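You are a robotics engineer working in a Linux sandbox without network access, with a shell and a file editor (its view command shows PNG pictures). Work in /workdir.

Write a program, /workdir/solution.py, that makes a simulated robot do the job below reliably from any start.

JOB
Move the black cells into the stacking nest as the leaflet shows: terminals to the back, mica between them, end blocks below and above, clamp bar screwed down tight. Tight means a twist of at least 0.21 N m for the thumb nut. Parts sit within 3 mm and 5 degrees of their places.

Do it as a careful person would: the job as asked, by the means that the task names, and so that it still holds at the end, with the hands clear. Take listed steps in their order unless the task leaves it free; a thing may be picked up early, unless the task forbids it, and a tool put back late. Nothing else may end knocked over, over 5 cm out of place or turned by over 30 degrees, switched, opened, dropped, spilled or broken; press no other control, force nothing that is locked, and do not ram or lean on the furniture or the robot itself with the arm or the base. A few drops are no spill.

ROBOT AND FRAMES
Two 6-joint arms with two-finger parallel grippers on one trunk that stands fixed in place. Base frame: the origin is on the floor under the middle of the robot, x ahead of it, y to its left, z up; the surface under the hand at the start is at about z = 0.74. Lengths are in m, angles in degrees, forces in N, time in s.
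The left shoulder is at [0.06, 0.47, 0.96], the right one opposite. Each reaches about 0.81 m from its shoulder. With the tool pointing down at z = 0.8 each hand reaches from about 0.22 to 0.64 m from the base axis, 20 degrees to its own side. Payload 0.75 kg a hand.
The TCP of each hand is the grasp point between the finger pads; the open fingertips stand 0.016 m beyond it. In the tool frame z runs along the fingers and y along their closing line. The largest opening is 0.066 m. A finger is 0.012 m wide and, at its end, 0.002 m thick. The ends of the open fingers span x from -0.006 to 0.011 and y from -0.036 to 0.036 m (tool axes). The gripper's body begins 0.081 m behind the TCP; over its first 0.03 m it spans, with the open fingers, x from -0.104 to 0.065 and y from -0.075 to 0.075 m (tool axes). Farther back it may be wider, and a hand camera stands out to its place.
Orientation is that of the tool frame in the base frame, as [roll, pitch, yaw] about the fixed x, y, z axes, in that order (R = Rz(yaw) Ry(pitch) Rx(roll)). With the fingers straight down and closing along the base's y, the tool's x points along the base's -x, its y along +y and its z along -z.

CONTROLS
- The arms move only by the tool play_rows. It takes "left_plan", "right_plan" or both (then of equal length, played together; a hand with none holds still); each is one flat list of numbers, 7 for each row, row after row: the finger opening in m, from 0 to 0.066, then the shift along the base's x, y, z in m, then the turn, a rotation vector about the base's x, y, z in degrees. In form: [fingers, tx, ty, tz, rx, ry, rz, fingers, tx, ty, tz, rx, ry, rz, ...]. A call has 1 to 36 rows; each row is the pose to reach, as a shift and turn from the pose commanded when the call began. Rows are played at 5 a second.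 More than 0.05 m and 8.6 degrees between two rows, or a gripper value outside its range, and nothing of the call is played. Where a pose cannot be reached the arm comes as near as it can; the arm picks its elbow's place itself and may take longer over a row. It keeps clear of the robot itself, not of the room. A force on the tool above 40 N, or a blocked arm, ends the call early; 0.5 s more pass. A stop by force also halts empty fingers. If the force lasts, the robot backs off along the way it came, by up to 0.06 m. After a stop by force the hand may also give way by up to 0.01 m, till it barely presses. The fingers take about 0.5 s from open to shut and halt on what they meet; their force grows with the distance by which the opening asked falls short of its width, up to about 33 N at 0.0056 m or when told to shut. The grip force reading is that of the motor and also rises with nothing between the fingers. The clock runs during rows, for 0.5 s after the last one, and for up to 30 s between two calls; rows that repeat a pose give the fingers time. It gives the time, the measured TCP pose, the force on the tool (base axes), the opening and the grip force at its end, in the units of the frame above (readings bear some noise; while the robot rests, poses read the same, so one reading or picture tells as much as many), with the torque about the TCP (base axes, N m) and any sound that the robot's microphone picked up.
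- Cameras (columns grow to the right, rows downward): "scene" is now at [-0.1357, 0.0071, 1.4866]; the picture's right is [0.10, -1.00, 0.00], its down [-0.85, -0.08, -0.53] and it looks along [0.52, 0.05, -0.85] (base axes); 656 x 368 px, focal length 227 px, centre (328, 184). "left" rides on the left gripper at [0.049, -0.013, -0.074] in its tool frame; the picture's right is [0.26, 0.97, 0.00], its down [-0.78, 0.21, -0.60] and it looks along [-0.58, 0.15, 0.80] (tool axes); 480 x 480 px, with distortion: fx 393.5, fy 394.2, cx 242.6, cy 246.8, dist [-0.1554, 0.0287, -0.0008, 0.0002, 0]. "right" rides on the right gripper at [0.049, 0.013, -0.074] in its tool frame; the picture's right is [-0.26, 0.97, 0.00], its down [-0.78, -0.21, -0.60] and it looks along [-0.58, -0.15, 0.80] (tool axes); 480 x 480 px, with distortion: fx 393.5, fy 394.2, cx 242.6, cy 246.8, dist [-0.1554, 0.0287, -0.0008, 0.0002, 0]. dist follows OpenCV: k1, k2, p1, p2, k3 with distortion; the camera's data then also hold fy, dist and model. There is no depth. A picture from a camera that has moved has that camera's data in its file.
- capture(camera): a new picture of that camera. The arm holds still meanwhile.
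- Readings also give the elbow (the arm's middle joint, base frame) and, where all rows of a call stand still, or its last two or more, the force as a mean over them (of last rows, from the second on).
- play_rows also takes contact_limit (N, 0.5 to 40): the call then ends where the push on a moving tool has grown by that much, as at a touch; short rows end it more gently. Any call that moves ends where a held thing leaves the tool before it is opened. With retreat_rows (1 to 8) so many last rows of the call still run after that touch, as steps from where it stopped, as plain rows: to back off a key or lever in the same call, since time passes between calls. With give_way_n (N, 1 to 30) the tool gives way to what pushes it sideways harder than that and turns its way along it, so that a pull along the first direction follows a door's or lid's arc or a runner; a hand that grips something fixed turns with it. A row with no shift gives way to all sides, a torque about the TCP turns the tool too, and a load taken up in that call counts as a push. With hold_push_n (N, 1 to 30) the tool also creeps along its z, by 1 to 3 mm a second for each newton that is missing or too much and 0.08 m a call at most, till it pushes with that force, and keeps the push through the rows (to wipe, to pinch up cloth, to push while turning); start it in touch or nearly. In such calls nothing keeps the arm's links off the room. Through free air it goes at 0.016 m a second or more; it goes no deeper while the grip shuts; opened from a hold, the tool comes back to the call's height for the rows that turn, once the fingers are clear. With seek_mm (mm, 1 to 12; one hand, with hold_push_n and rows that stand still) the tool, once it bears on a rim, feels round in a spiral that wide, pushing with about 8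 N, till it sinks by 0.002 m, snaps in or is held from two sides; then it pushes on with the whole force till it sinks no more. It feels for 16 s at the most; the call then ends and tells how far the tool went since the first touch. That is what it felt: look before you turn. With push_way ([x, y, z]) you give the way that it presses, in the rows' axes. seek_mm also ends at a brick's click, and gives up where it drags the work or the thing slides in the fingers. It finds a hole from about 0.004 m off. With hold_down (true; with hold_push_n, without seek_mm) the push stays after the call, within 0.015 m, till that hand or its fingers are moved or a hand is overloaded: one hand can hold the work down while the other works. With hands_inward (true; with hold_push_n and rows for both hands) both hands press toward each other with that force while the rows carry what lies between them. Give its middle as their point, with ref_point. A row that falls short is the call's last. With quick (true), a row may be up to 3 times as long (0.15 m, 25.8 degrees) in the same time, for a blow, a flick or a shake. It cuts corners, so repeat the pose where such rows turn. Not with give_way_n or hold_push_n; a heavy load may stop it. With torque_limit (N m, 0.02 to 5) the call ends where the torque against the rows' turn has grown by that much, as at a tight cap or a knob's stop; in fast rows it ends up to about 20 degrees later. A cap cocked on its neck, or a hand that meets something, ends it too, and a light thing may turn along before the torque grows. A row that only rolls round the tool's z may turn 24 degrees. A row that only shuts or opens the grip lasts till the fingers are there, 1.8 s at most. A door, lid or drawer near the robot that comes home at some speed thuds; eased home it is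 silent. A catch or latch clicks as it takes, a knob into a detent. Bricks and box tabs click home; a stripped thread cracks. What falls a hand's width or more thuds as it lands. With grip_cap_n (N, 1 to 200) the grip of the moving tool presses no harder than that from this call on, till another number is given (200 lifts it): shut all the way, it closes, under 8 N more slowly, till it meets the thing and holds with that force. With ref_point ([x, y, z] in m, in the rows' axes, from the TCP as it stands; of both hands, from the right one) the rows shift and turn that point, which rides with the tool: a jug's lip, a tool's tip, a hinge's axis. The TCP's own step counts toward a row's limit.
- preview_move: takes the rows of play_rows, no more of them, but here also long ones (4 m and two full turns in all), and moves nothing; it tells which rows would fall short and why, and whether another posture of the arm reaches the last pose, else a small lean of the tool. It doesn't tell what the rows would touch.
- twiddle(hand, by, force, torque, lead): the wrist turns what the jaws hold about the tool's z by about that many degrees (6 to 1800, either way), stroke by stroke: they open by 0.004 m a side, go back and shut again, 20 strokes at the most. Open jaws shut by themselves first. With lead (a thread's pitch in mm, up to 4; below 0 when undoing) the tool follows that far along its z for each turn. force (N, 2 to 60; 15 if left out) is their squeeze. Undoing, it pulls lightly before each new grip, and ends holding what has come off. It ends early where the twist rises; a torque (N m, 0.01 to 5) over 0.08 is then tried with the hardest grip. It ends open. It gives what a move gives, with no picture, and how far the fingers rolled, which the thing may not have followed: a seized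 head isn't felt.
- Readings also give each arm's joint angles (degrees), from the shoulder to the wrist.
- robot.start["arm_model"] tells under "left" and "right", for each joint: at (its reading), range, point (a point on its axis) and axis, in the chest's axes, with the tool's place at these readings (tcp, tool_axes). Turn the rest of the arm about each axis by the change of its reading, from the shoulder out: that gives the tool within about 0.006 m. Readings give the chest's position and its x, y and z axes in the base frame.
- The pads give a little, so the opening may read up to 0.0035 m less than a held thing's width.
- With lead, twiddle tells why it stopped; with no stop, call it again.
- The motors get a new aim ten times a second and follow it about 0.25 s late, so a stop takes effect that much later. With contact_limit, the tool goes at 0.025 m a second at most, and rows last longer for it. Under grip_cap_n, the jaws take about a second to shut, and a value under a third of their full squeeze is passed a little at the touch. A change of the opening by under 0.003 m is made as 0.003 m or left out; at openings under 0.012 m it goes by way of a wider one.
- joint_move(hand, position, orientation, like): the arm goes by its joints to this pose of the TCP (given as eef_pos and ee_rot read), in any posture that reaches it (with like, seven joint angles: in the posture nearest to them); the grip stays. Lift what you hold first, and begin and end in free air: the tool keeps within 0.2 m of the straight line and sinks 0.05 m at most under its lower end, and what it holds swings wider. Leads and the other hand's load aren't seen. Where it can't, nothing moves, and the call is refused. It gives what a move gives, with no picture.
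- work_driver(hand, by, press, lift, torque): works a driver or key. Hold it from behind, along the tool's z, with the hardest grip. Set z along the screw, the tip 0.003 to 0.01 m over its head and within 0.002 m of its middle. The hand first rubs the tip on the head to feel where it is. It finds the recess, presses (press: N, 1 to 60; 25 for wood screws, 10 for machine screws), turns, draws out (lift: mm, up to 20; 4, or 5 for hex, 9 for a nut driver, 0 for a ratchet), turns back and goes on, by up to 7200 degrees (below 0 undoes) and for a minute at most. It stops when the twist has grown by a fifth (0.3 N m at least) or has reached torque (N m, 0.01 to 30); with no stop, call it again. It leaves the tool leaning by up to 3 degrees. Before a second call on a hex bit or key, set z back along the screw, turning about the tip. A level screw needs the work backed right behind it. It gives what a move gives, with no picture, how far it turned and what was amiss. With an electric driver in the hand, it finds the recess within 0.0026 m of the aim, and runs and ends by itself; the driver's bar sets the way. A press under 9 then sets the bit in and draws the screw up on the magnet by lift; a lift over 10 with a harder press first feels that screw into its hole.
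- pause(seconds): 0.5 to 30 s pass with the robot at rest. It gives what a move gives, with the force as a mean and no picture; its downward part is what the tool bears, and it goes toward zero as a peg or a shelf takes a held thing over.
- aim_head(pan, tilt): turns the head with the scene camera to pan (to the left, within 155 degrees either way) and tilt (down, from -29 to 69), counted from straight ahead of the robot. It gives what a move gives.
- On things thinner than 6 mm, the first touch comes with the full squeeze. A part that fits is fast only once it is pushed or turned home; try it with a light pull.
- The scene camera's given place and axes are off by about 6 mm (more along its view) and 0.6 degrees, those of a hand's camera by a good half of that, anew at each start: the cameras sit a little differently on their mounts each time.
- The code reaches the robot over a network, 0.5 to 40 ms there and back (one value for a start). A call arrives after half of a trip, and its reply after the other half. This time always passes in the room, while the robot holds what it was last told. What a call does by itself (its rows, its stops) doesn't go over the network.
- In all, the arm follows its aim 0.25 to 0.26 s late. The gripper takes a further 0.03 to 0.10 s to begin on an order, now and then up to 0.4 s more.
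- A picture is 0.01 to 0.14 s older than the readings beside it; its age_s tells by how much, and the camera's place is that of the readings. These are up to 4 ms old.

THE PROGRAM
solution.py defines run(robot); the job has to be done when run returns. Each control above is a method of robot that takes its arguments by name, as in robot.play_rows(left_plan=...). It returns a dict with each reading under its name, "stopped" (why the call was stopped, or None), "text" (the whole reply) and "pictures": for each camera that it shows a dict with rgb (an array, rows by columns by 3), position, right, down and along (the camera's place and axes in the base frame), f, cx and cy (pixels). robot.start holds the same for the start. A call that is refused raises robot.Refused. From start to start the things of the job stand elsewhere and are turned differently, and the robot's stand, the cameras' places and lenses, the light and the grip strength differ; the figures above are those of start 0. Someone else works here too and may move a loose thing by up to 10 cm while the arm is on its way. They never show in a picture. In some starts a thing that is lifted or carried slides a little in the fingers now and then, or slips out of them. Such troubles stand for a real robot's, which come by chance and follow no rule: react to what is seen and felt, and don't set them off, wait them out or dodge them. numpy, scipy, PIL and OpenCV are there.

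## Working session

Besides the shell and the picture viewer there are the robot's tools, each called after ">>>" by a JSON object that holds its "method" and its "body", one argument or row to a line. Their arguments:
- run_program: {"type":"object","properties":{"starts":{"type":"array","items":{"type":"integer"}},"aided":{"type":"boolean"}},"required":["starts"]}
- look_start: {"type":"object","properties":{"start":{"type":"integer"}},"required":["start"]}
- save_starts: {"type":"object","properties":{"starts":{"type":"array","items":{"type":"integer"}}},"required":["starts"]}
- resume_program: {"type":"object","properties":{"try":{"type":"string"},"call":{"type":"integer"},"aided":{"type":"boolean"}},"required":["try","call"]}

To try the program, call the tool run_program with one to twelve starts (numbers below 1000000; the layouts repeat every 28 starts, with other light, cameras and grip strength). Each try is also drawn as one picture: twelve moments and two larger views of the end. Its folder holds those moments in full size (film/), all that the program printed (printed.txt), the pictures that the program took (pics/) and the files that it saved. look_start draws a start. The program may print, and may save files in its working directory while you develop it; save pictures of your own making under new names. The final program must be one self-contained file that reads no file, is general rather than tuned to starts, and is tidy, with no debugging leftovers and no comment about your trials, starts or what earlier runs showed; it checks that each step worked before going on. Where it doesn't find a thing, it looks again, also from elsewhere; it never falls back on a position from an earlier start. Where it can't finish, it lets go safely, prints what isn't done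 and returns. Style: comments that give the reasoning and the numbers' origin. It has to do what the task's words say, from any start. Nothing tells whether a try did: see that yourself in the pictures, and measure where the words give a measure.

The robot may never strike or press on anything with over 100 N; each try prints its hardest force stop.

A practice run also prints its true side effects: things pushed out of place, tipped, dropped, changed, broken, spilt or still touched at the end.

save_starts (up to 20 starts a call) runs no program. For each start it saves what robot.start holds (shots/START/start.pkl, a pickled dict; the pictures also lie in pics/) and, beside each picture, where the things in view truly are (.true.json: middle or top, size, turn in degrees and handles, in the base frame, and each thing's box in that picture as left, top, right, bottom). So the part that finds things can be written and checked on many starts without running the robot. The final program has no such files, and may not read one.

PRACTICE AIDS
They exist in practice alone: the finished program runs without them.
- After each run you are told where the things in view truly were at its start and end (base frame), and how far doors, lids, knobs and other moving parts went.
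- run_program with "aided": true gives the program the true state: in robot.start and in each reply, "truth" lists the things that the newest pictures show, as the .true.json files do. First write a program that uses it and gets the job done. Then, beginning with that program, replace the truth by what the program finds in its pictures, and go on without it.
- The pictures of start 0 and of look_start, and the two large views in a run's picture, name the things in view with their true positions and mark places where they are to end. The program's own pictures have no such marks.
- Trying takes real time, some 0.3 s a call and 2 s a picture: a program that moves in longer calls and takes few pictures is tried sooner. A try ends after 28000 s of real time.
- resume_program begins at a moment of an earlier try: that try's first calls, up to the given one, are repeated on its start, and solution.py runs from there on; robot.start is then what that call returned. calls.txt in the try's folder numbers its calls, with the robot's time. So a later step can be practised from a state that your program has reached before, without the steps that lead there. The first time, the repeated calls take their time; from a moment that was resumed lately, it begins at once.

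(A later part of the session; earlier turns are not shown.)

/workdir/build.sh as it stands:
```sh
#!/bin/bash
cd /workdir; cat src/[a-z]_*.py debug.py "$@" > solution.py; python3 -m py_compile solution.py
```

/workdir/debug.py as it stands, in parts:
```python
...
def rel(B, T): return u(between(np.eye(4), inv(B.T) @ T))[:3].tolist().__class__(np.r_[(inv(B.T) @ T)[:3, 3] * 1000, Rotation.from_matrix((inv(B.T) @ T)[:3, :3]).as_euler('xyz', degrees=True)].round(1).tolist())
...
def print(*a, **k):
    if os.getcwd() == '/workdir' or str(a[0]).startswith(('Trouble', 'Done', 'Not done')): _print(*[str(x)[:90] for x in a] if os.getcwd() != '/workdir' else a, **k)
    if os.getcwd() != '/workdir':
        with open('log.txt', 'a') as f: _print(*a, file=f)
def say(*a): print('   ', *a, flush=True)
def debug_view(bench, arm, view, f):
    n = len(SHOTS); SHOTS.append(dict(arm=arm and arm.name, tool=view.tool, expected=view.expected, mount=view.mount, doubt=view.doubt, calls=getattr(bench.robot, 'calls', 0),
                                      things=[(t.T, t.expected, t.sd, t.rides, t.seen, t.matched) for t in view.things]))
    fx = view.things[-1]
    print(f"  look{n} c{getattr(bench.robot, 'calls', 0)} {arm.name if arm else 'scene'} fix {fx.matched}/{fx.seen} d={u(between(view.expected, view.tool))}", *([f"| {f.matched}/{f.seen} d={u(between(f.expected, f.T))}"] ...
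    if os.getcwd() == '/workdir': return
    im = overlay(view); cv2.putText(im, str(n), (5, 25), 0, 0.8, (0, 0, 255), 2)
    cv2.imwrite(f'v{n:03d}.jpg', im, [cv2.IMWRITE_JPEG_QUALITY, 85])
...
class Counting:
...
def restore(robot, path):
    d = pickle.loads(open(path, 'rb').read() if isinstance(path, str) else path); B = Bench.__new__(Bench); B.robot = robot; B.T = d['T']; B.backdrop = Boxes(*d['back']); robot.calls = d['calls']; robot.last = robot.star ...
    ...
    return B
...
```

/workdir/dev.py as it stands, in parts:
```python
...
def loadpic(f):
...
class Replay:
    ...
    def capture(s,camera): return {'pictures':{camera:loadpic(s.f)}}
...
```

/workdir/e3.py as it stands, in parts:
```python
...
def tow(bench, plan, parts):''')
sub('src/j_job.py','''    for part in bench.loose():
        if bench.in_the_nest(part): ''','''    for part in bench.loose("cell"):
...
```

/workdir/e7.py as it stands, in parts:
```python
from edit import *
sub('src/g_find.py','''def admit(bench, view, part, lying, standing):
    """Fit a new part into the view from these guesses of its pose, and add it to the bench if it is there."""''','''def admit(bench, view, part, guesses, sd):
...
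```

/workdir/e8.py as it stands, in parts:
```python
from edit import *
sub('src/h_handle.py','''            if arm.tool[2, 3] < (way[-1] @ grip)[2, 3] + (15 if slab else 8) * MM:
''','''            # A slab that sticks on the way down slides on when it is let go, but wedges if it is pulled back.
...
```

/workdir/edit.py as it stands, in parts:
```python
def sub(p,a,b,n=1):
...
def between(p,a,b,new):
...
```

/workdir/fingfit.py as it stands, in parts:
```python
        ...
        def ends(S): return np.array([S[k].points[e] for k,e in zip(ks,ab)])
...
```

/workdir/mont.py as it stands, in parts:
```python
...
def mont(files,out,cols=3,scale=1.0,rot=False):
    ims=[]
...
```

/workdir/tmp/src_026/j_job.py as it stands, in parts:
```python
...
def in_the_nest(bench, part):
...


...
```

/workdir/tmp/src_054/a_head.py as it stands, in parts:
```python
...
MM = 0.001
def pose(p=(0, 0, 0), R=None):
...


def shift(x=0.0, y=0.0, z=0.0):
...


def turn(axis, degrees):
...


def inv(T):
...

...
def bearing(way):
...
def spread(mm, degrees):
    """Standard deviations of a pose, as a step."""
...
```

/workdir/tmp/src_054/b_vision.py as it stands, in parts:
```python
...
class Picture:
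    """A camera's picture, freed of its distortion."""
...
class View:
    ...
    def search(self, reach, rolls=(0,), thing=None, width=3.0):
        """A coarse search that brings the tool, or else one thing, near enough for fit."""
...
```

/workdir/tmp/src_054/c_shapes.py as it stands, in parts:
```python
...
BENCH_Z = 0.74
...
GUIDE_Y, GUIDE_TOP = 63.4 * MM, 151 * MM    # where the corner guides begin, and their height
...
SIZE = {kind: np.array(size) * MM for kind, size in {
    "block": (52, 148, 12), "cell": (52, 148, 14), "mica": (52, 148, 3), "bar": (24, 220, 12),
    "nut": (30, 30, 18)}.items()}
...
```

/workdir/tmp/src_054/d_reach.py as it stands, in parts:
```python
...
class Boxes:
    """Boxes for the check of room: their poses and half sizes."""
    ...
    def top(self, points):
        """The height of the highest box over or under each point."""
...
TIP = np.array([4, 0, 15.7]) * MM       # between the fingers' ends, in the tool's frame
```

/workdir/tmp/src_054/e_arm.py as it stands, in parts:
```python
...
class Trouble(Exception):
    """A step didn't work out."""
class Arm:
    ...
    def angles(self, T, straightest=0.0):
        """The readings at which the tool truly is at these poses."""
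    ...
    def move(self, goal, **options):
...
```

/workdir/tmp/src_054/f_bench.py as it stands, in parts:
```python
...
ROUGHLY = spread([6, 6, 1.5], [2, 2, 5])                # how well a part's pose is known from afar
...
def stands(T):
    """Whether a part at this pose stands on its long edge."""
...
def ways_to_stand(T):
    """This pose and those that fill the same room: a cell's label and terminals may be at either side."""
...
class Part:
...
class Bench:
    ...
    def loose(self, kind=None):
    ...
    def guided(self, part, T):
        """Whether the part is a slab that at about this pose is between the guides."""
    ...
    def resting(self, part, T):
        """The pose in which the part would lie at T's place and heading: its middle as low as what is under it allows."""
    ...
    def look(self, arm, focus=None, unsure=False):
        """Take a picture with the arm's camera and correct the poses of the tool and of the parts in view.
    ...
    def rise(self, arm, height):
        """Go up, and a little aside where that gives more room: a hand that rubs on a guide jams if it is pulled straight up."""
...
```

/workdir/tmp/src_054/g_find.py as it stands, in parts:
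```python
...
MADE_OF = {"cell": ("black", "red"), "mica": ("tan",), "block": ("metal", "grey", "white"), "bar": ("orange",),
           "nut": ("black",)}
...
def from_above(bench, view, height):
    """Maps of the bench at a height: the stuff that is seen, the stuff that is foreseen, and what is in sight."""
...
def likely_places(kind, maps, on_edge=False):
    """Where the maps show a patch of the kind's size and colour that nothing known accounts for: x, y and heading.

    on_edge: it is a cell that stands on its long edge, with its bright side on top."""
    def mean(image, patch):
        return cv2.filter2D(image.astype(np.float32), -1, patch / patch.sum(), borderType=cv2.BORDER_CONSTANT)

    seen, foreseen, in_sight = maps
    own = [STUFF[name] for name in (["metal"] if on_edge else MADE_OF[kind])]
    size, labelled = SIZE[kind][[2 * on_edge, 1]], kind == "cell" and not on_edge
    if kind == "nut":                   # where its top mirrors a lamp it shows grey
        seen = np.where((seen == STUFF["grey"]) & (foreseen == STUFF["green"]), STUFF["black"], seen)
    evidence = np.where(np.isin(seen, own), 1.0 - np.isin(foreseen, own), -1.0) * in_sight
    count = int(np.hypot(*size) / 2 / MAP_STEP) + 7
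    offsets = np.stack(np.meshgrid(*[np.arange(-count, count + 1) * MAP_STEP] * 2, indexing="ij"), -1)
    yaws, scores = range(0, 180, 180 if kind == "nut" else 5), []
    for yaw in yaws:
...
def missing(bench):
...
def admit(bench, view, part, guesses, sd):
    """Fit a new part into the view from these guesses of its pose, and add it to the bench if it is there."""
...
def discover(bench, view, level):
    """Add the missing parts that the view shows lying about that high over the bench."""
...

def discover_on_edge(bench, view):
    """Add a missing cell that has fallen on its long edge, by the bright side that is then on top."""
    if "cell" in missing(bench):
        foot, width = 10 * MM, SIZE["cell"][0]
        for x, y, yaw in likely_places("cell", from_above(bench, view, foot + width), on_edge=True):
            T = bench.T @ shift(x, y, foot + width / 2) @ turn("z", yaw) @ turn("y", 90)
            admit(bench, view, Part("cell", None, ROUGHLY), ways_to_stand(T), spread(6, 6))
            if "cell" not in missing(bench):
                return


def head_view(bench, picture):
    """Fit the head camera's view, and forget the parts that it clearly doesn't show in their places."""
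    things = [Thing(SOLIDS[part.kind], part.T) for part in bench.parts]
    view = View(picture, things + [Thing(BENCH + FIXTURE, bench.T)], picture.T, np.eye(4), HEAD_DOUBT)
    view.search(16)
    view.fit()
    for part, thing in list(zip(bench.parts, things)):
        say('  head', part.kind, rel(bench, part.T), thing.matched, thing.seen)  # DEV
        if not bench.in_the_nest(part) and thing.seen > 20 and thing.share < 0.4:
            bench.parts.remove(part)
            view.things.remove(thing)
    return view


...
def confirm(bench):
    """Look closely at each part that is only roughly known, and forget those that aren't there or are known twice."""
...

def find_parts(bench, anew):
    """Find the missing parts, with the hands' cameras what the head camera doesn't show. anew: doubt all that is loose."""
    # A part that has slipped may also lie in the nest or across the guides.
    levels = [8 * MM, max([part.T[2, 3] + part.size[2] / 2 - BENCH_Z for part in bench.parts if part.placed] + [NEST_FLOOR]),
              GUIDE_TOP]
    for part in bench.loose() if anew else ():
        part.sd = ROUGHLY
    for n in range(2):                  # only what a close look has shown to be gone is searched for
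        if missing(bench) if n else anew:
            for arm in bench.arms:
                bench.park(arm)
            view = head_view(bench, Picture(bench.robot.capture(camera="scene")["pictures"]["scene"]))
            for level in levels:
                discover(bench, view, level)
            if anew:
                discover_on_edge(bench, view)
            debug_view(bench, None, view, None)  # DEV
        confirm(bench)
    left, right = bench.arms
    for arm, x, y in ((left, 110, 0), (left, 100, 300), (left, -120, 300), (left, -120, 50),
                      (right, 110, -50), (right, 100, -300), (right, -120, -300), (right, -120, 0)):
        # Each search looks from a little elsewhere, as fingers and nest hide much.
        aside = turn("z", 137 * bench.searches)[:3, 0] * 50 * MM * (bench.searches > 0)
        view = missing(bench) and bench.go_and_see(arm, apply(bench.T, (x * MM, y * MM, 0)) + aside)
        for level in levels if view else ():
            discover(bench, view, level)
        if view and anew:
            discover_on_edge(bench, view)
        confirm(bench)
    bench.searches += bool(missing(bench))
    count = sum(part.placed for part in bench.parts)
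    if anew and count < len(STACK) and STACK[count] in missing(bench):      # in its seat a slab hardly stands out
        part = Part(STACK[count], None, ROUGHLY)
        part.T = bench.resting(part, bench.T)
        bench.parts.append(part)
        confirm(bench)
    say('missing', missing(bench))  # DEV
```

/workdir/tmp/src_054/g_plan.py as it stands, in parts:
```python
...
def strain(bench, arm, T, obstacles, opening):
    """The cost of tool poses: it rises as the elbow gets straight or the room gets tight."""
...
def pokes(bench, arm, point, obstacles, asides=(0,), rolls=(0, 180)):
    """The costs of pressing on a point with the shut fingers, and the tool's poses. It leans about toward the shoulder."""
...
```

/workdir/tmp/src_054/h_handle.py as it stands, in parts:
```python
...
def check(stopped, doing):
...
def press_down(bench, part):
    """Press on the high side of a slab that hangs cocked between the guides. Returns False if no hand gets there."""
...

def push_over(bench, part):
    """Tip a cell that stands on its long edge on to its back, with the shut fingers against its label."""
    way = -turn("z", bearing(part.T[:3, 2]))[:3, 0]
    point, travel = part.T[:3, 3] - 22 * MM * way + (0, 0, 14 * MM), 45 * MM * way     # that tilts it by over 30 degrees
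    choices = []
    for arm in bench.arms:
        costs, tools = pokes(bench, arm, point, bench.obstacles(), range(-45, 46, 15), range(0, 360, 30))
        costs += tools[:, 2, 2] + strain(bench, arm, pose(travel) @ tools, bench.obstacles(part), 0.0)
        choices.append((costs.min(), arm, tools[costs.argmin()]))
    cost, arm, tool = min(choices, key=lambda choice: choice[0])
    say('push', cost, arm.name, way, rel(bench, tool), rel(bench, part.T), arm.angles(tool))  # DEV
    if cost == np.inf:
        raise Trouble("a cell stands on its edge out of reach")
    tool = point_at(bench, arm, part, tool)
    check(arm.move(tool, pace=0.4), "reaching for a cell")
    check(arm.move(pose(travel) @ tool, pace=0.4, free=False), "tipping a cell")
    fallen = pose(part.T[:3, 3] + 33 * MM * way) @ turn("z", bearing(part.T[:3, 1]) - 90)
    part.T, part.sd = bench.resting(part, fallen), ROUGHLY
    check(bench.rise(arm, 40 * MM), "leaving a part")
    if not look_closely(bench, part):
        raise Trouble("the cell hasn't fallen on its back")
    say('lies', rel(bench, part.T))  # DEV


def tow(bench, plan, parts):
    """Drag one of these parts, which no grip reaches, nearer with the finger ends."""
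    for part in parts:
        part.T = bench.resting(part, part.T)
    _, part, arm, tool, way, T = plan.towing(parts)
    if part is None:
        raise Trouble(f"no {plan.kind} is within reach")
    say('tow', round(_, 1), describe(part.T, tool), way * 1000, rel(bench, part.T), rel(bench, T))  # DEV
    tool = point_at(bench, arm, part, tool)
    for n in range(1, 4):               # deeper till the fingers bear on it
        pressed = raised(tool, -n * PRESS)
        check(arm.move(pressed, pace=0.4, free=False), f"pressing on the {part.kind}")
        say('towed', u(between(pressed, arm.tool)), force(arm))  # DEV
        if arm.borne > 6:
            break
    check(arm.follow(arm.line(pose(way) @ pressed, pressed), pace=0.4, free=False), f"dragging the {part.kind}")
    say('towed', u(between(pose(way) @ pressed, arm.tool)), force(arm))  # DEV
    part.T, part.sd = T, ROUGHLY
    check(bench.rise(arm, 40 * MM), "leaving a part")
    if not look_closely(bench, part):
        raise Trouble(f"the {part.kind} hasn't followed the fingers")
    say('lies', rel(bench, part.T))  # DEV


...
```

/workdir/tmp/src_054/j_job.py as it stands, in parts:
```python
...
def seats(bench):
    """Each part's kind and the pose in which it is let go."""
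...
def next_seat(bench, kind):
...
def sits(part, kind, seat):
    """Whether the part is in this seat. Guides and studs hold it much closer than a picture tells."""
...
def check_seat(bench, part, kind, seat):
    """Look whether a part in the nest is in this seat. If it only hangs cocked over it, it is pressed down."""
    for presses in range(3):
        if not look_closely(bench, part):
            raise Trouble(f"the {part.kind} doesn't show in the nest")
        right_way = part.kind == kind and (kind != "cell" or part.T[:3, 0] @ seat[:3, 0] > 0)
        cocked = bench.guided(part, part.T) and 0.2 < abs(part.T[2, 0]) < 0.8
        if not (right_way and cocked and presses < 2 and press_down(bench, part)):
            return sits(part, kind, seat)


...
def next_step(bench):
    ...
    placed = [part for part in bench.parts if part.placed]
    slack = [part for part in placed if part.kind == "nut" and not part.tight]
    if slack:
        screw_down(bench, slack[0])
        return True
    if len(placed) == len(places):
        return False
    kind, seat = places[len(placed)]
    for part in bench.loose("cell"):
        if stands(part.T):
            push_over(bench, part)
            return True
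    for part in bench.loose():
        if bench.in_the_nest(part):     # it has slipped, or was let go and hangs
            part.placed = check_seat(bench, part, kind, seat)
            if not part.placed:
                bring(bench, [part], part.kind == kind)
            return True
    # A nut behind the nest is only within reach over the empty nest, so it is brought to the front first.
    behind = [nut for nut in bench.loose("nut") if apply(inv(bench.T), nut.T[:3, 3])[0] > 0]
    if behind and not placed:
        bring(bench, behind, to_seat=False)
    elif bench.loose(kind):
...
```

View /workdir/tmp/m2.png

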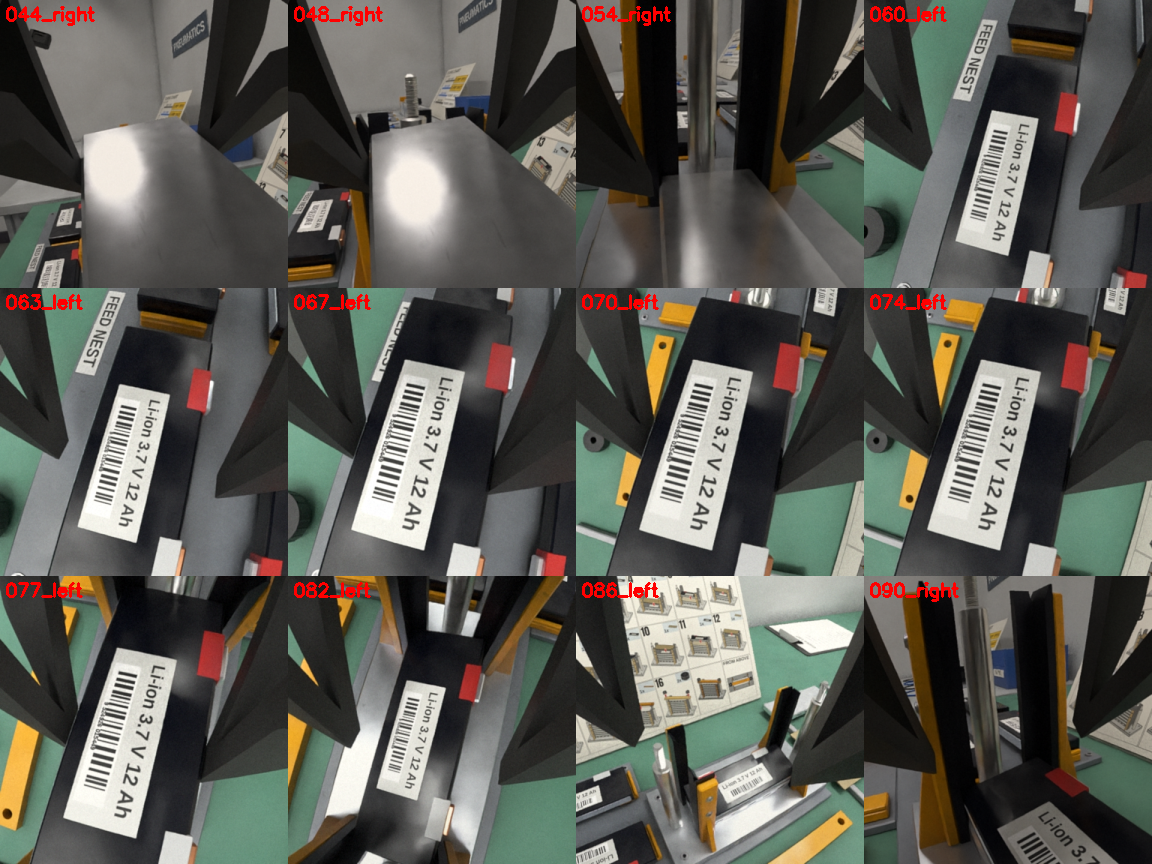

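```bash
cd /workdir && cat > e9.py <<'EOF'
from edit import *
sub('src/g_find.py','''    on_edge: it is a cell that stands on its long edge, with its bright side on top."""''','''    on_edge: it stands on its long edge; a cell then has its bright side on top."""''')
sub('src/g_find.py','''(["metal"] if on_edge else MADE_OF[kind])''','''(["metal"] if on_edge and kind == "cell" else MADE_OF[kind])''')
between('src/g_find.py','def discover_on_edge(','def head_view(','''def discover_on_edge(bench, view):
    """Add the missing parts that have fallen on a long edge. A mica strip is too thin to stay so."""
    for kind in [kind for kind in missing(bench) if kind in ("cell", "block", "bar")]:
        foot, width = 10 * MM * (kind != "bar"), SIZE[kind][0]      # slabs are mostly carried over trays and rails
        for x, y, yaw in likely_places(kind, from_above(bench, view, foot + width), on_edge=True):
            T = bench.T @ shift(x, y, foot + width / 2) @ turn("z", yaw) @ turn("y", 90)
            admit(bench, view, Part(kind, None, ROUGHLY), ways_to_stand(T)[:4 if kind == "cell" else 1], spread(6, 6))
            if kind not in missing(bench):
                break


''')
between('src/h_handle.py','def push_over(','def tow(','''def push_over(bench, part):
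    """Tip over a part that stands on its long edge, with the shut fingers high on its side: a cell's is its label."""
    half, obstacles, choices = part.size / 2, bench.obstacles(part), []
    for arm, side in itertools.product(bench.arms, (-1,) if part.kind == "cell" else (-1, 1)):
        way = side * turn("z", bearing(part.T[:3, 2]))[:3, 0]
        point = part.T[:3, 3] - (half[2] + 15 * MM) * way + (0, 0, 0.55 * half[0])
        travel = (19 * MM + half[0]) * way              # that tilts it by over 30 degrees
        fallen = bench.resting(part, pose(part.T[:3, 3] + (half[0] + half[2]) * way) @ turn("z", bearing(part.T[:3, 1]) - 90))
        costs, tools = pokes(bench, arm, point, bench.obstacles(), range(-45, 46, 15), range(0, 360, 30))
        costs += tools[:, 2, 2] + strain(bench, arm, pose(travel) @ tools, obstacles, 0.0)
        costs += (fallen[2, 3] - BENCH_Z) / (5 * MM)    # it had better not fall on something
        choices.append((costs.min(), arm, tools[costs.argmin()], travel, fallen))
    cost, arm, tool, travel, fallen = min(choices, key=lambda choice: choice[0])
    say('push', cost, arm.name, travel, rel(bench, tool), rel(bench, part.T), arm.angles(tool))  # DEV
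    if cost == np.inf:
        raise Trouble(f"a {part.kind} stands on its edge out of reach")
    tool = point_at(bench, arm, part, tool)
    check(arm.move(tool, pace=0.4), f"reaching for the {part.kind}")
    check(arm.move(pose(travel) @ tool, pace=0.4, free=False), f"tipping the {part.kind}")
    part.T, part.sd = fallen, ROUGHLY
    check(bench.rise(arm, 40 * MM), "leaving a part")
    if not look_closely(bench, part):
        raise Trouble(f"the {part.kind} hasn't fallen flat")
    say('lies', rel(bench, part.T))  # DEV


''')
sub('src/j_job.py','''    for part in bench.loose("cell"):
        if stands(part.T):
''','''    for part in bench.loose():
        if part.kind != "nut" and stands(part.T):
''')
EOF
cat edit.py; python3 e9.py && grep -n "def head_view\|def tow" src/*.py && cat > t41.py <<'EOF'
exec(open('dev.py').read())
import warnings; warnings.simplefilter('ignore')
for f,a in (('082_left',0),('086_left',0),('090_right',1),('095_right',1)):
    B=restore(Replay(f'runs/054_start253/pics/{f}.png'),'runs/052_start225/ck23.pkl')
    blk=min(B.loose('block'),key=lambda p:p.T[0,3]); blk.T=next_seat(B,'block'); blk.placed=True
    c=min(B.loose('cell'),key=lambda p:p.T[0,3]+p.T[1,3]); c.T=next_seat(B,'cell'); c.sd=ROUGHLY
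    arm=B.arms[a]; arm.error[:]=0; arm.doubt=np.diag(np.r_[Arm.LASTING,Arm.CHANGING]**2); arm.opening=0.066 if f[:3]!='082' else 0.064; arm.mount=arm.told_mount; arm.mount_fit=0.6; arm.pictures=10**6
    d=loadpic(f'runs/054_start253/pics/{f}.png'); arm.read=Picture(d).T@inv(arm.told_mount)
    B.look(arm,c,True); B.look(arm,c,True); print('>>',f,rel(B,c.T),c.share,c.T[2,:3].round(2).tolist())
EOF
cat > ex41.py <<'EOF'
def staged(B):
    for kind, seat in seats(B)[:13]:
        p = Part(kind, seat, spread(1, 1)); p.placed = True; B.parts.append(p)
_fb = find_bench
def find_bench(B):
    _fb(B); B.parts = [p for p in B.parts if p.kind == 'nut' and not B.in_the_nest(p)]; staged(B); say([(p.kind, rel(B, p.T)) for p in B.loose()])
    raise Trouble('test')
def STOP(B): return any(p.placed and p.kind == 'bar' for p in B.parts) or max(a.reply['t'] for a in B.arms) > 1150
_ci = Counting.__init__
def _init(s, robot):
    _ci(s, robot); s.start = dict(robot.start)
    s.start['pictures'] = {n: robot.capture(camera=n)['pictures'][n] for n in ('left', 'right')}
Counting.__init__ = _init
EOF
cat > t42.py <<'EOF'
exec(open('dev.py').read())
import warnings; warnings.simplefilter('ignore')
for f in ('468_scene','477_scene'):
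    B=restore(Replay(None),'runs/052_start225/ck23.pkl'); B.T=shift(0.43,0.10,0.74); B.parts=[]; B.backdrop=Boxes()
    for kind, seat in seats(B)[:13]:
        p = Part(kind, seat, spread(1, 1)); p.placed = True; B.parts.append(p)
    B.parts+=[Part('nut',shift(*x),ROUGHLY) for x in ((0.261,0.139,0.749),(0.27,0.042,0.749))]
    v=head_view(B,Picture(loadpic(f'runs/054_start237/pics/{f}.png'))); k=len(B.parts)
    for level in (8*MM,144*MM,GUIDE_TOP): discover(B,v,level)
    print('>> flat',[(p.kind,rel(B,p.T)) for p in B.parts[k:]])
    discover_on_edge(B,v); print('>> edge',[(p.kind,rel(B,p.T)) for p in B.parts[k:]])
p=B.parts[-1]
def point_at(bench,arm,part,tool): return tool
def look_closely(b,p): return True
Arm.move=lambda s,g,**k: print('>> move',rel(B,g@shift(*TIP)))
Bench.rise=lambda s,a,h: None
push_over(B,p)
EOF
(timeout 200 python3 t41.py 2>&1 | grep ">>\|Error" > tmp/o41.txt &) ; timeout 200 python3 t42.py 2>&1 | grep -v "head " | cut -c1-200; sleep 5; cat tmp/o41.txt; sed -n 414,430p runs/054_start237/calls.txt | tr '\n' ';'
```

```text
def sub(p,a,b,n=1):
    p='/workdir/'+p; s=open(p).read(); assert s.count(a)>=1,(p,a); assert n is None or s.count(a)==n,(p,a,s.count(a)); open(p,'w').write(s.replace(a,b))
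def between(p,a,b,new):
    "replace from the start of a up to the start of b (None: end)"
    p='/workdir/'+p; s=open(p).read(); i=s.index(a); j=len(s) if b is None else s.index(b,i+1); open(p,'w').write(s[:i]+new+s[j:])
src/g_find.py:154:def head_view(bench, picture):
src/g_plan.py:248:    def towing(self, parts):
src/h_handle.py:88:def tow(bench, plan, parts):
      candidate bar [-127.    0.] 0 0.8
        fit 41 74 [-121.0, 2.5, 6.1, 0.0, 0.0, 0.6] gain 4 True
>> flat [('bar', [-121.0, 2.5, 6.1, 0.0, 0.0, 0.6])]
>> edge [('bar', [-121.0, 2.5, 6.1, 0.0, 0.0, 0.6])]
      candidate bar [-127.    0.] 0 0.81
        fit 42 74 [-121.0, 2.5, 6.1, 0.0, 0.0, 0.7] gain 6 True
>> flat [('bar', [-121.0, 2.5, 6.1, 0.0, 0.0, 0.7])]
>> edge [('bar', [-121.0, 2.5, 6.1, 0.0, 0.0, 0.7])]
    push 0.6515259091471177 left [ 0. -0.  0.] [-131.1, 21.2, 28.4, 180.0, 0.0, 19.9] [-121.0, 2.5, 6.1, 0.0, 0.0, 0.7] [[-55.1  44.1  90.4  -1.3  47.9 107.4]]
>> move [-127.3, 22.5, 12.7, 180.0, 0.0, 19.9]
>> move [-118.0, -7.0, 12.7, 180.0, 0.0, 19.9]
    lies [-115.6, -14.7, 6.0, 0.0, 0.0, 0.7]
414 844.7 s capture;415 847.0 s play_rows;416 847.7 s joint_move;417 849.1 s play_rows;418 851.0 s play_rows;419 856.6 s play_rows;420 856.6 s capture;421 861.0 s play_rows;422 861.0 s capture;423 863.4 s play_rows;424 863.4 s capture;425 868.8 s play_rows;426 874.8 s play_rows;427 874.8 s capture;428 881.8 s play_rows;429 881.8 s capture;430 886.9 s play_rows;
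```

```bash
cd /workdir && cat > e10.py <<'EOF'
from edit import *
sub('src/g_find.py','''def find_parts(bench, anew):''','''def search(bench, view, levels, on_edge):
    """Add the missing parts that the view shows and a close look confirms."""
    known = list(view.things)
    for level in levels:
        discover(bench, view, level)
    debug_view(bench, None, view, None)  # DEV
    confirm(bench)
    if on_edge:                         # from afar a part on its edge may have passed for one that lies flat
        view.things = known
        discover_on_edge(bench, view)
        confirm(bench)


def find_parts(bench, anew):''')
sub('src/g_find.py','''            view = head_view(bench, Picture(bench.robot.capture(camera="scene")["pictures"]["scene"]))
            for level in levels:
                discover(bench, view, level)
            if anew:
                discover_on_edge(bench, view)
            debug_view(bench, None, view, None)  # DEV
''','''            view = head_view(bench, Picture(bench.robot.capture(camera="scene")["pictures"]["scene"]))
            search(bench, view, levels, anew)
''')
sub('src/g_find.py','''        for level in levels if view else ():
            discover(bench, view, level)
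        if view and anew:
            discover_on_edge(bench, view)
        confirm(bench)
''','''        if view:
            search(bench, view, levels, anew)
''')
sub('t42.py','''    for level in (8*MM,144*MM,GUIDE_TOP): discover(B,v,level)
''','')
EOF
python3 e10.py && timeout 200 python3 t42.py 2>&1 | grep -v "head " | cut -c1-200; cat tmp/o41.txt; grep -n "def search" src/*.py; ./build.sh ex41.py
```

```text
>> flat []
      candidate bar [-130.    0.] 0 0.93
        fit 75 75 [-123.5, 1.2, 15.3, -8.3, 86.1, -8.2] gain 79 True
>> edge [('bar', [-123.5, 1.2, 15.3, -8.3, 86.1, -8.2])]
>> flat []
      candidate bar [-130.    0.] 0 0.93
        fit 77 77 [-123.5, 1.1, 15.3, -11.8, 86.5, -11.7] gain 79 True
>> edge [('bar', [-123.5, 1.1, 15.3, -11.8, 86.5, -11.7])]
    push 0.20106872156668143 left [0. 0. 0.] [-145.4, -2.8, 37.6, 180.0, 0.0, 76.4] [-123.5, 1.1, 15.3, -11.8, 86.5, -11.7] [[-58.4  44.6  87.   -1.3  50.8  47.6]]
>> move [-144.5, 1.1, 21.9, 180.0, 0.0, 76.4]
>> move [-113.5, 1.2, 21.9, 180.0, 0.0, 76.4]
    lies [-105.5, 1.2, 6.0, 0.0, 0.0, 0.1]
>> 082_left [0.1, 0.4, 44.6, -0.0, -8.5, 0.2] 0.7491408934707904 [0.15, -0.0, 0.99]
>> 086_left [-3.3, 2.5, 51.0, 2.0, -4.9, 1.1] 0.8157894736842105 [0.08, 0.04, 1.0]
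>> 090_right [3.0, 4.0, 42.1, 0.9, -7.8, 0.7] 0.7469879518072289 [0.14, 0.02, 0.99]
>> 095_right [0.7, 1.3, 44.0, 0.9, -7.2, 0.8] 0.7568627450980392 [0.12, 0.02, 0.99]
src/b_vision.py:325:    def search(self, reach, rolls=(0,), thing=None, width=3.0):
src/g_find.py:211:def search(bench, view, levels, on_edge):
```

```bash
cd /workdir && cat > e11.py <<'EOF'
from edit import *
sub('src/j_job.py','''        cocked = bench.guided(part, part.T) and 0.2 < abs(part.T[2, 0]) < 0.8
        if not (right_way and cocked and presses < 2 and press_down(bench, part)):
            return sits(part, kind, seat)
''','''        cocked = bench.guided(part, part.T) and 0.07 < abs(part.T[2, 0]) < 0.8      # by 4 to 53 degrees
        if sits(part, kind, seat) or not (right_way and cocked and presses < 2 and press_down(bench, part)):
            return sits(part, kind, seat)
''')
EOF
python3 e11.py && ./build.sh ex41.py
```

```text
(no output)
```

>>> {"method": "resume_program", "body": {
  "try": "054_start237",
  "call": 419
}}

```text
start 237: the program ran to its end; ended at 1164 s after 116 calls; force stops 0; side effects: none; picture: runs/055_start237/film.png
truly, at the start (base frame, m): end block middle [0.294, -0.105, 0.756], turned -90.0 degrees; black cell middle [0.335, 0.307, 0.763], turned -90.0 degrees; mica strip middle [0.297, -0.287, 0.751], turned -96.0 degrees; black cell middle [0.421, 0.307, 0.763], turned 90.0 degrees; mica strip middle [0.376, -0.102, 0.751], turned -91.0 degrees; black cell middle [0.515, 0.307, 0.763], turned -90.0 degrees; mica strip middle [0.375, -0.285, 0.751], turned -90.0 degrees; black cell middle [0.335, 0.48, 0.763], turned -90.0 degrees; mica strip middle [0.481, -0.106, 0.751], turned -91.0 degrees; black cell middle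 [0.425, 0.48, 0.763], turned -90.0 degrees; mica strip middle [0.467, -0.317, 0.75], turned -91.0 degrees; black cell middle [0.511, 0.48, 0.763], turned 90.0 degrees; end block middle [0.595, -0.108, 0.752], turned -85.0 degrees; clamp bar middle [0.323, 0.1, 0.746], turned -90.0 degrees; thumb nut middle [0.261, 0.139, 0.749], turned -12.0 degrees; thumb nut middle [0.27, 0.042, 0.749], turned -98.0 degrees
truly, at the end (base frame, m): end block middle [0.43, 0.1, 0.768], turned 90.0 degrees; black cell middle [0.432, 0.099, 0.814], turned -90.0 degrees; mica strip middle [0.429, 0.1, 0.806], turned 90.0 degrees; black cell middle [0.433, 0.1, 0.831], turned -90.0 degrees; mica strip middle [0.43, 0.101, 0.789], turned -90.0 degrees; black cell middle [0.432, 0.101, 0.848], turned -90.0 degrees; mica strip middle [0.431, 0.099, 0.84], turned -90.0 degrees; black cell middle [0.432, 0.1, 0.781], turned -90.0 degrees; mica strip middle [0.43, 0.099, 0.857], turned -90.0 degrees; black cell middle [0.431, 0.101, 0.798], turned -90.0 degrees; mica strip middle [0.43, 0.1, 0.823], turned -90.0 degrees; black cell middle [0.432, 0.101, 0.865], turned -90.0 degrees; end block middle [0.43, 0.099, 0.878], turned -90.0 degrees; clamp bar middle [0.312, 0.1, 0.746], turned -83.0 degrees; thumb nut middle [0.244, 0.082, 0.749], turned -13.0 degrees; thumb nut middle [0.27, 0.042, 0.749], turned -98.0 degrees
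Trouble: test
Trouble: the fingers didn't get the bar
Trouble: the bar hasn't fallen flat
Not done: the nuts aren't both tight. A bar isn't in place. A nut isn't in place.
```

```bash
cd /workdir && cat > ex42.py <<'EOF'
_fb = find_bench
def find_bench(B):
    _fb(B); B.parts = [p for p in B.parts if not B.in_the_nest(p)]
    p = Part('block', seats(B)[0][1], spread(1, 1)); p.placed = True; B.parts.append(p)
    B.parts.append(Part('cell', seats(B)[1][1], ROUGHLY))
def find_parts(B, anew): pass
_n = []
def STOP(B):
    _n.append(1); return len(_n) > 1
def bring(*a, **k): say('would take it out')
_ci = Counting.__init__
def _init(s, robot):
    _ci(s, robot); s.start = dict(robot.start)
    s.start['pictures'] = {n: robot.capture(camera=n)['pictures'][n] for n in ('left', 'right')}
Counting.__init__ = _init
EOF
./build.sh ex42.py; grep -v "head \|candidate\|  fit " runs/055_start237/log.txt | cut -c1-170 | tail -45
```

```text
CHECKPOINT 13 call 39 t=947.4,953.2 cpu=22
  look12 c42 left fix 223/284 d=[ 1.3 -0.7  0.  -0.1 -0.1  0.1] | 92/192 d=[ 0.6 -9.9  1.  -3.  -0.1 -1.9]
    take bar left lean-0.0 tilt0.0 yaw0.0 x-0.0 al-0.0 d-2.0 off [ 0.3  7.9 30.4  0.1  0.2  1.8]
  look13 c45 left fix 174/231 d=[-0.1 -0.2 -0.1 -0.   0.1  0.1] | 96/200 d=[ 0.1 -4.1  0.9 -1.9 -0.   0.3]
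    take bar left lean-0.0 tilt0.0 yaw0.0 x-0.0 al-0.0 d-2.0 off [ 0.3  4.3 18.5  0.1  0.   0.4]
  look14 c48 left fix 183/238 d=[ 0.3 -0.3 -0.1 -0.  -0.1 -0. ] | 94/198 d=[ 0.2 -2.4  0.7 -0.9 -0.1  0.2]
    take bar left lean-0.0 tilt0.0 yaw0.0 x0.0 al0.0 d-2.0 off [ 0.   1.9 19.   0.9  0.2  0. ]
    at grip [-1.1 -1.7  0.7 -0.3 -0.  -0.4] touch False F[0.3, -0.3, 2.0] T[0.08, 0.0, 0.01] 
    opening 0.0115 33.2
Trouble: the fingers didn't get the bar
  look15 c54 scene fix 863/943 d=[ 3.3 -6.8 -9.5  0.5  0.2  0.1]
  look16 c56 left fix 720/792 d=[-0.4  0.8  0.1  0.1  0.2 -0.2] | 62/152 d=[-6.4  7.7 -0.3  0.8 -0.  -0.7]
  look17 c59 right fix 649/709 d=[ 0.2 -0.3 -0.3 -0.  -0.1  0. ] | 57/142 d=[-5.5 16.  -0.  -0.  -0.  -0.8]
    not confirmed bar [-119.6, -14.1, 6.7, -0.9, -0.1, 0.2]
  look18 c61 scene fix 857/940 d=[ 4.  -7.3 -9.1  0.5  0.3  0.1]
  look19 c63 left fix 694/756 d=[ 0.1 -0.2 -0.1 -0.  -0.   0. ] | 63/148 d=[-2.7  0.8 -0.   0.  -0.  -0.1]
  look20 c66 right fix 598/680 d=[ 0.1  0.2 -0.1  0.  -0.   0.1] | 58/145 d=[-1.4 -0.3 -0.   0.  -0.  -0. ]
    not confirmed bar [-123.1, 2.1, 6.0, 0.1, 0.0, -0.5]
  look21 c69 left fix 695/770 d=[-0.   0.2  0.2  0.  -0.   0. ] | 122/123 d=[ 4.3 -1.1 -0.7  1.7  0.8  0.5]
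    missing []
CHECKPOINT 13 call 69 t=1040.6,1036.2 cpu=35
    push 0.20000000299220755 left [ 0. -0.  0.] [-146.7, 0.2, 37.3, 180.0, 0.0, 2.2] [-121.7, 0.2, 15.0, 27.7, 87.0, 27.3] [[-61.3  43.6  89.6   3.   43.7 115. ]]
  look22 c71 left fix 0/0 d=[-0.1 -0.   1.   0.  -0.1 -0.2] | 200/200 d=[ 1.3  0.1 -0.6 -0.9  3.2 -0.5]
  look23 c75 left fix 0/0 d=[-0.  -0.   0.1  0.  -0.  -0. ] | 208/208 d=[ 0.   0.  -0.2 -0.   0.2 -0. ]
  look24 c80 left fix 666/727 d=[ 0.3  0.3 -0.6  0.   0.2  0. ] | 60/150 d=[ 9.2  4.9  0.   0.1 -0.   7.4]
  look25 c83 right fix 609/678 d=[-0.2  0.   0.2  0.   0.1 -0.1] | 61/141 d=[ 0.1  2.9  0.  -0.4 -0.   7.3]
Trouble: the bar hasn't fallen flat
  look26 c87 scene fix 853/941 d=[ 3.9 -7.  -9.5  0.5  0.2  0.1]
  look27 c89 left fix 659/734 d=[ 0.   0.   0.2 -0.   0.  -0. ] | 64/157 d=[-2.1  3.4  0.  -0.  -0.   7.5]
  look28 c92 right fix 623/681 d=[-0.  -0.1  0.1 -0.   0.   0. ] | 31/128 d=[ 1.8  2.8 -1.  -6.8 -1.8  4.1]
    not confirmed bar [-103.7, 0.1, 6.0, 0.0, 0.0, -0.4]
  look29 c94 scene fix 854/941 d=[ 3.6 -7.  -9.4  0.5  0.2  0.1]
  look30 c96 left fix 664/724 d=[-0.   0.1  0.3  0.  -0.   0. ] | 62/154 d=[ 5.2 -0.4  0.  -0.   0.  -1.2]
  look31 c99 right fix 614/672 d=[-0.1  0.  -0.1 -0.   0.   0. ] | 62/143 d=[-3.7 -1.9 -0.1  0.1  0.  -1.7]
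    not confirmed bar [-100.0, 4.9, 6.1, -0.4, 0.0, 8.8]
  look32 c102 left fix 658/738 d=[-0.  -0.2 -0.2 -0.   0.  -0.1] | 122/124 d=[ 3.6 -0.3 -0.7  2.   1.5  1. ]
    missing []
CHECKPOINT 13 call 102 t=1137.2,1132.9 cpu=48
    push 0.3364756367790642 left [-0. -0. -0.] [-85.2, 3.0, 35.3, 177.5, -4.3, 23.9] [-101.0, 1.9, 13.3, 15.1, 87.4, 22.4] [[-56.1  46.6  84.2   8.4  42.7  94.8]]
  look33 c104 left fix 183/220 d=[ 0.1  0.4  0.9  0.1 -0.2 -0.3] | 149/154 d=[ 0.3  2.5 -1.2 -1.3  2.6 -0.3]
  look34 c108 left fix 161/213 d=[-0.3 -0.1 -0.7 -0.  -0.1  0. ] | 93/93 d=[-0.2  0.2 -0.4 -0.   0.4  0. ]
  look35 c113 left fix 671/749 d=[-0.1  0.2 -0.4  0.1  0.3  0. ] | 215/215 d=[ 0.9  0.2 -0.8  0.1 -3.1 -0.1]
    lies [-118.0, -0.2, 5.2, -0.3, -3.1, 7.2]
CHECKPOINT 13 call 113 t=1158.8,1132.9 cpu=51
Not done: the nuts aren't both tight. A bar isn't in place. A nut isn't in place.
```

>>> {"method": "resume_program", "body": {
  "try": "054_start253",
  "call": 67
}}

```text
start 253: the program ran to its end; ended at 235 s after 16 calls; force stops 0; side effects: none; picture: runs/056_start253/film.png
truly, at the start (base frame, m): end block middle [0.377, -0.215, 0.756], turned -94.0 degrees; black cell middle [0.435, 0.207, 0.763], turned -90.0 degrees; mica strip middle [0.382, -0.388, 0.751], turned -87.0 degrees; black cell middle [0.521, 0.207, 0.763], turned 90.0 degrees; mica strip middle [0.478, -0.215, 0.751], turned -92.0 degrees; black cell middle [0.615, 0.207, 0.763], turned -90.0 degrees; mica strip middle [0.465, -0.385, 0.751], turned -98.0 degrees; black cell middle [0.435, 0.38, 0.763], turned -90.0 degrees; mica strip middle [0.559, -0.217, 0.751], turned -88.0 degrees; black cell middle [0.525, 0.38, 0.763], turned -90.0 degrees; mica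 strip middle [0.593, -0.387, 0.751], turned -98.0 degrees; black cell middle [0.611, 0.38, 0.763], turned 90.0 degrees; end block middle [0.637, -0.216, 0.756], turned -90.0 degrees; clamp bar middle [0.423, 0.0, 0.746], turned -90.0 degrees; thumb nut middle [0.367, -0.039, 0.749], turned 15.0 degrees; thumb nut middle [0.355, 0.158, 0.749], turned 130.0 degrees
truly, at the end (base frame, m): end block middle [0.53, 0.0, 0.768], turned -90.0 degrees; black cell middle [0.532, 0.0, 0.786], turned -90.0 degrees; mica strip middle [0.382, -0.388, 0.751], turned -87.0 degrees; black cell middle [0.521, 0.207, 0.763], turned 90.0 degrees; mica strip middle [0.478, -0.215, 0.751], turned -92.0 degrees; black cell middle [0.615, 0.207, 0.763], turned -90.0 degrees; mica strip middle [0.465, -0.385, 0.751], turned -98.0 degrees; black cell middle [0.435, 0.38, 0.763], turned -90.0 degrees; mica strip middle [0.559, -0.217, 0.751], turned -88.0 degrees; black cell middle [0.525, 0.38, 0.763], turned -90.0 degrees; mica strip middle [0.593, -0.387, 0.751], turned -98.0 degrees; black cell middle [0.611, 0.38, 0.763], turned 90.0 degrees; end block middle [0.637, -0.216, 0.756], turned -90.0 degrees; clamp bar middle [0.423, 0.0, 0.746], turned -90.0 degrees; thumb nut middle [0.367, -0.039, 0.749], turned 15.0 degrees; thumb nut middle [0.355, 0.158, 0.749], turned 130.0 degrees
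Not done: the nuts aren't both tight. A cell isn't in place. A mica isn't in place. A bloc
```

```bash
cd /workdir && cp tmp/final_054.py solution.py; grep -v "head \|candidate\|  fit " runs/056_start253/log.txt | cut -c1-170 | tail -25
```

```text
  look0 c6 scene fix 448/529 d=[ 6.4 -0.9 -8.8 -0.1  0.   0.1]
  look1 c8 right fix 410/479 d=[-5.2 17.5 -2.1 -0.3 -2.1  3. ]
  look2 c11 left fix 284/327 d=[-5.7  8.4 -2.  -0.1 -3.2  2.3]
CHECKPOINT 1 call 11 t=226.4,222.7 cpu=14
  look3 c13 left fix 504/585 d=[-0.6 -0.5  0.7  0.   0.2  0.1] | 63/89 d=[ 1.5 -1.3  1.  -1.  -2.  -0.1]
CHECKPOINT 2 call 13 t=229.5,222.7 cpu=15
Not done: the nuts aren't both tight. A cell isn't in place. A mica isn't in place. A block isn't in place. A bar isn't in place. A nut isn't in place.
```

```bash
cd /workdir && cmp solution.py runs/054_start253/solution.py && echo "solution.py is the file of the last run" && grep -c "DEV\|open(" solution.py; python3 - <<'EOF'
import cv2,glob,numpy as np
from mont import mont
ims=[]
for d in sorted(glob.glob('runs/054_start*')):
    im=cv2.imread(sorted(glob.glob(d+'/film/*.png'))[-1]) if False else cv2.imread(d+'/film.png')[400:600,960:1280]
    im=cv2.resize(im,None,fx=1.3,fy=1.3,interpolation=cv2.INTER_CUBIC); cv2.putText(im,d[-3:],(350,30),0,0.8,(0,0,255),2); ims.append(im)
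mont(ims,'tmp/ends.png',3)
EOF
```

```text
solution.py is the file of the last run
0
```

View /workdir/tmp/ends.png

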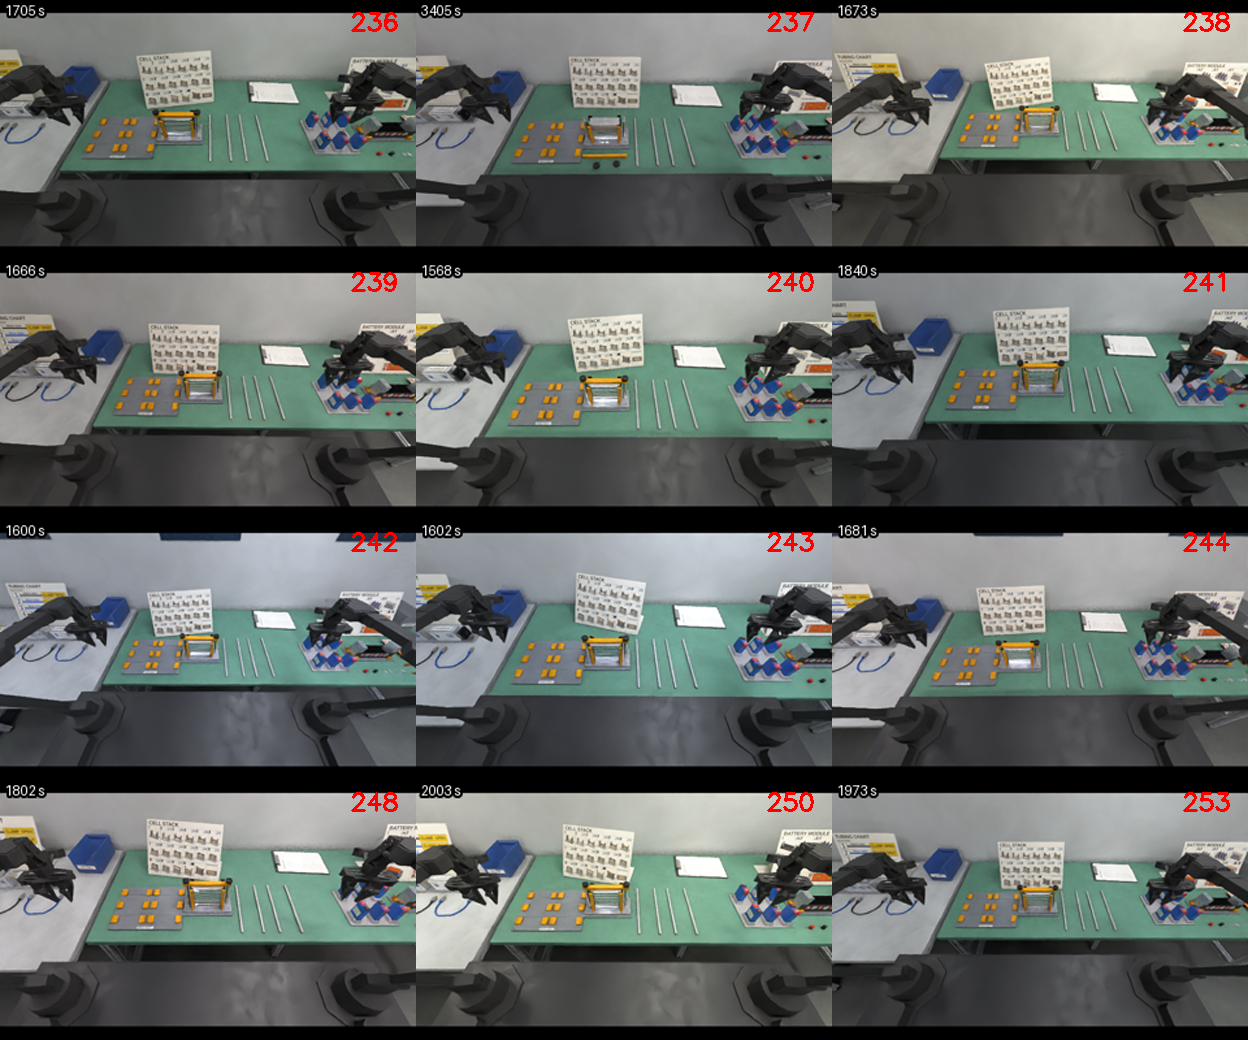

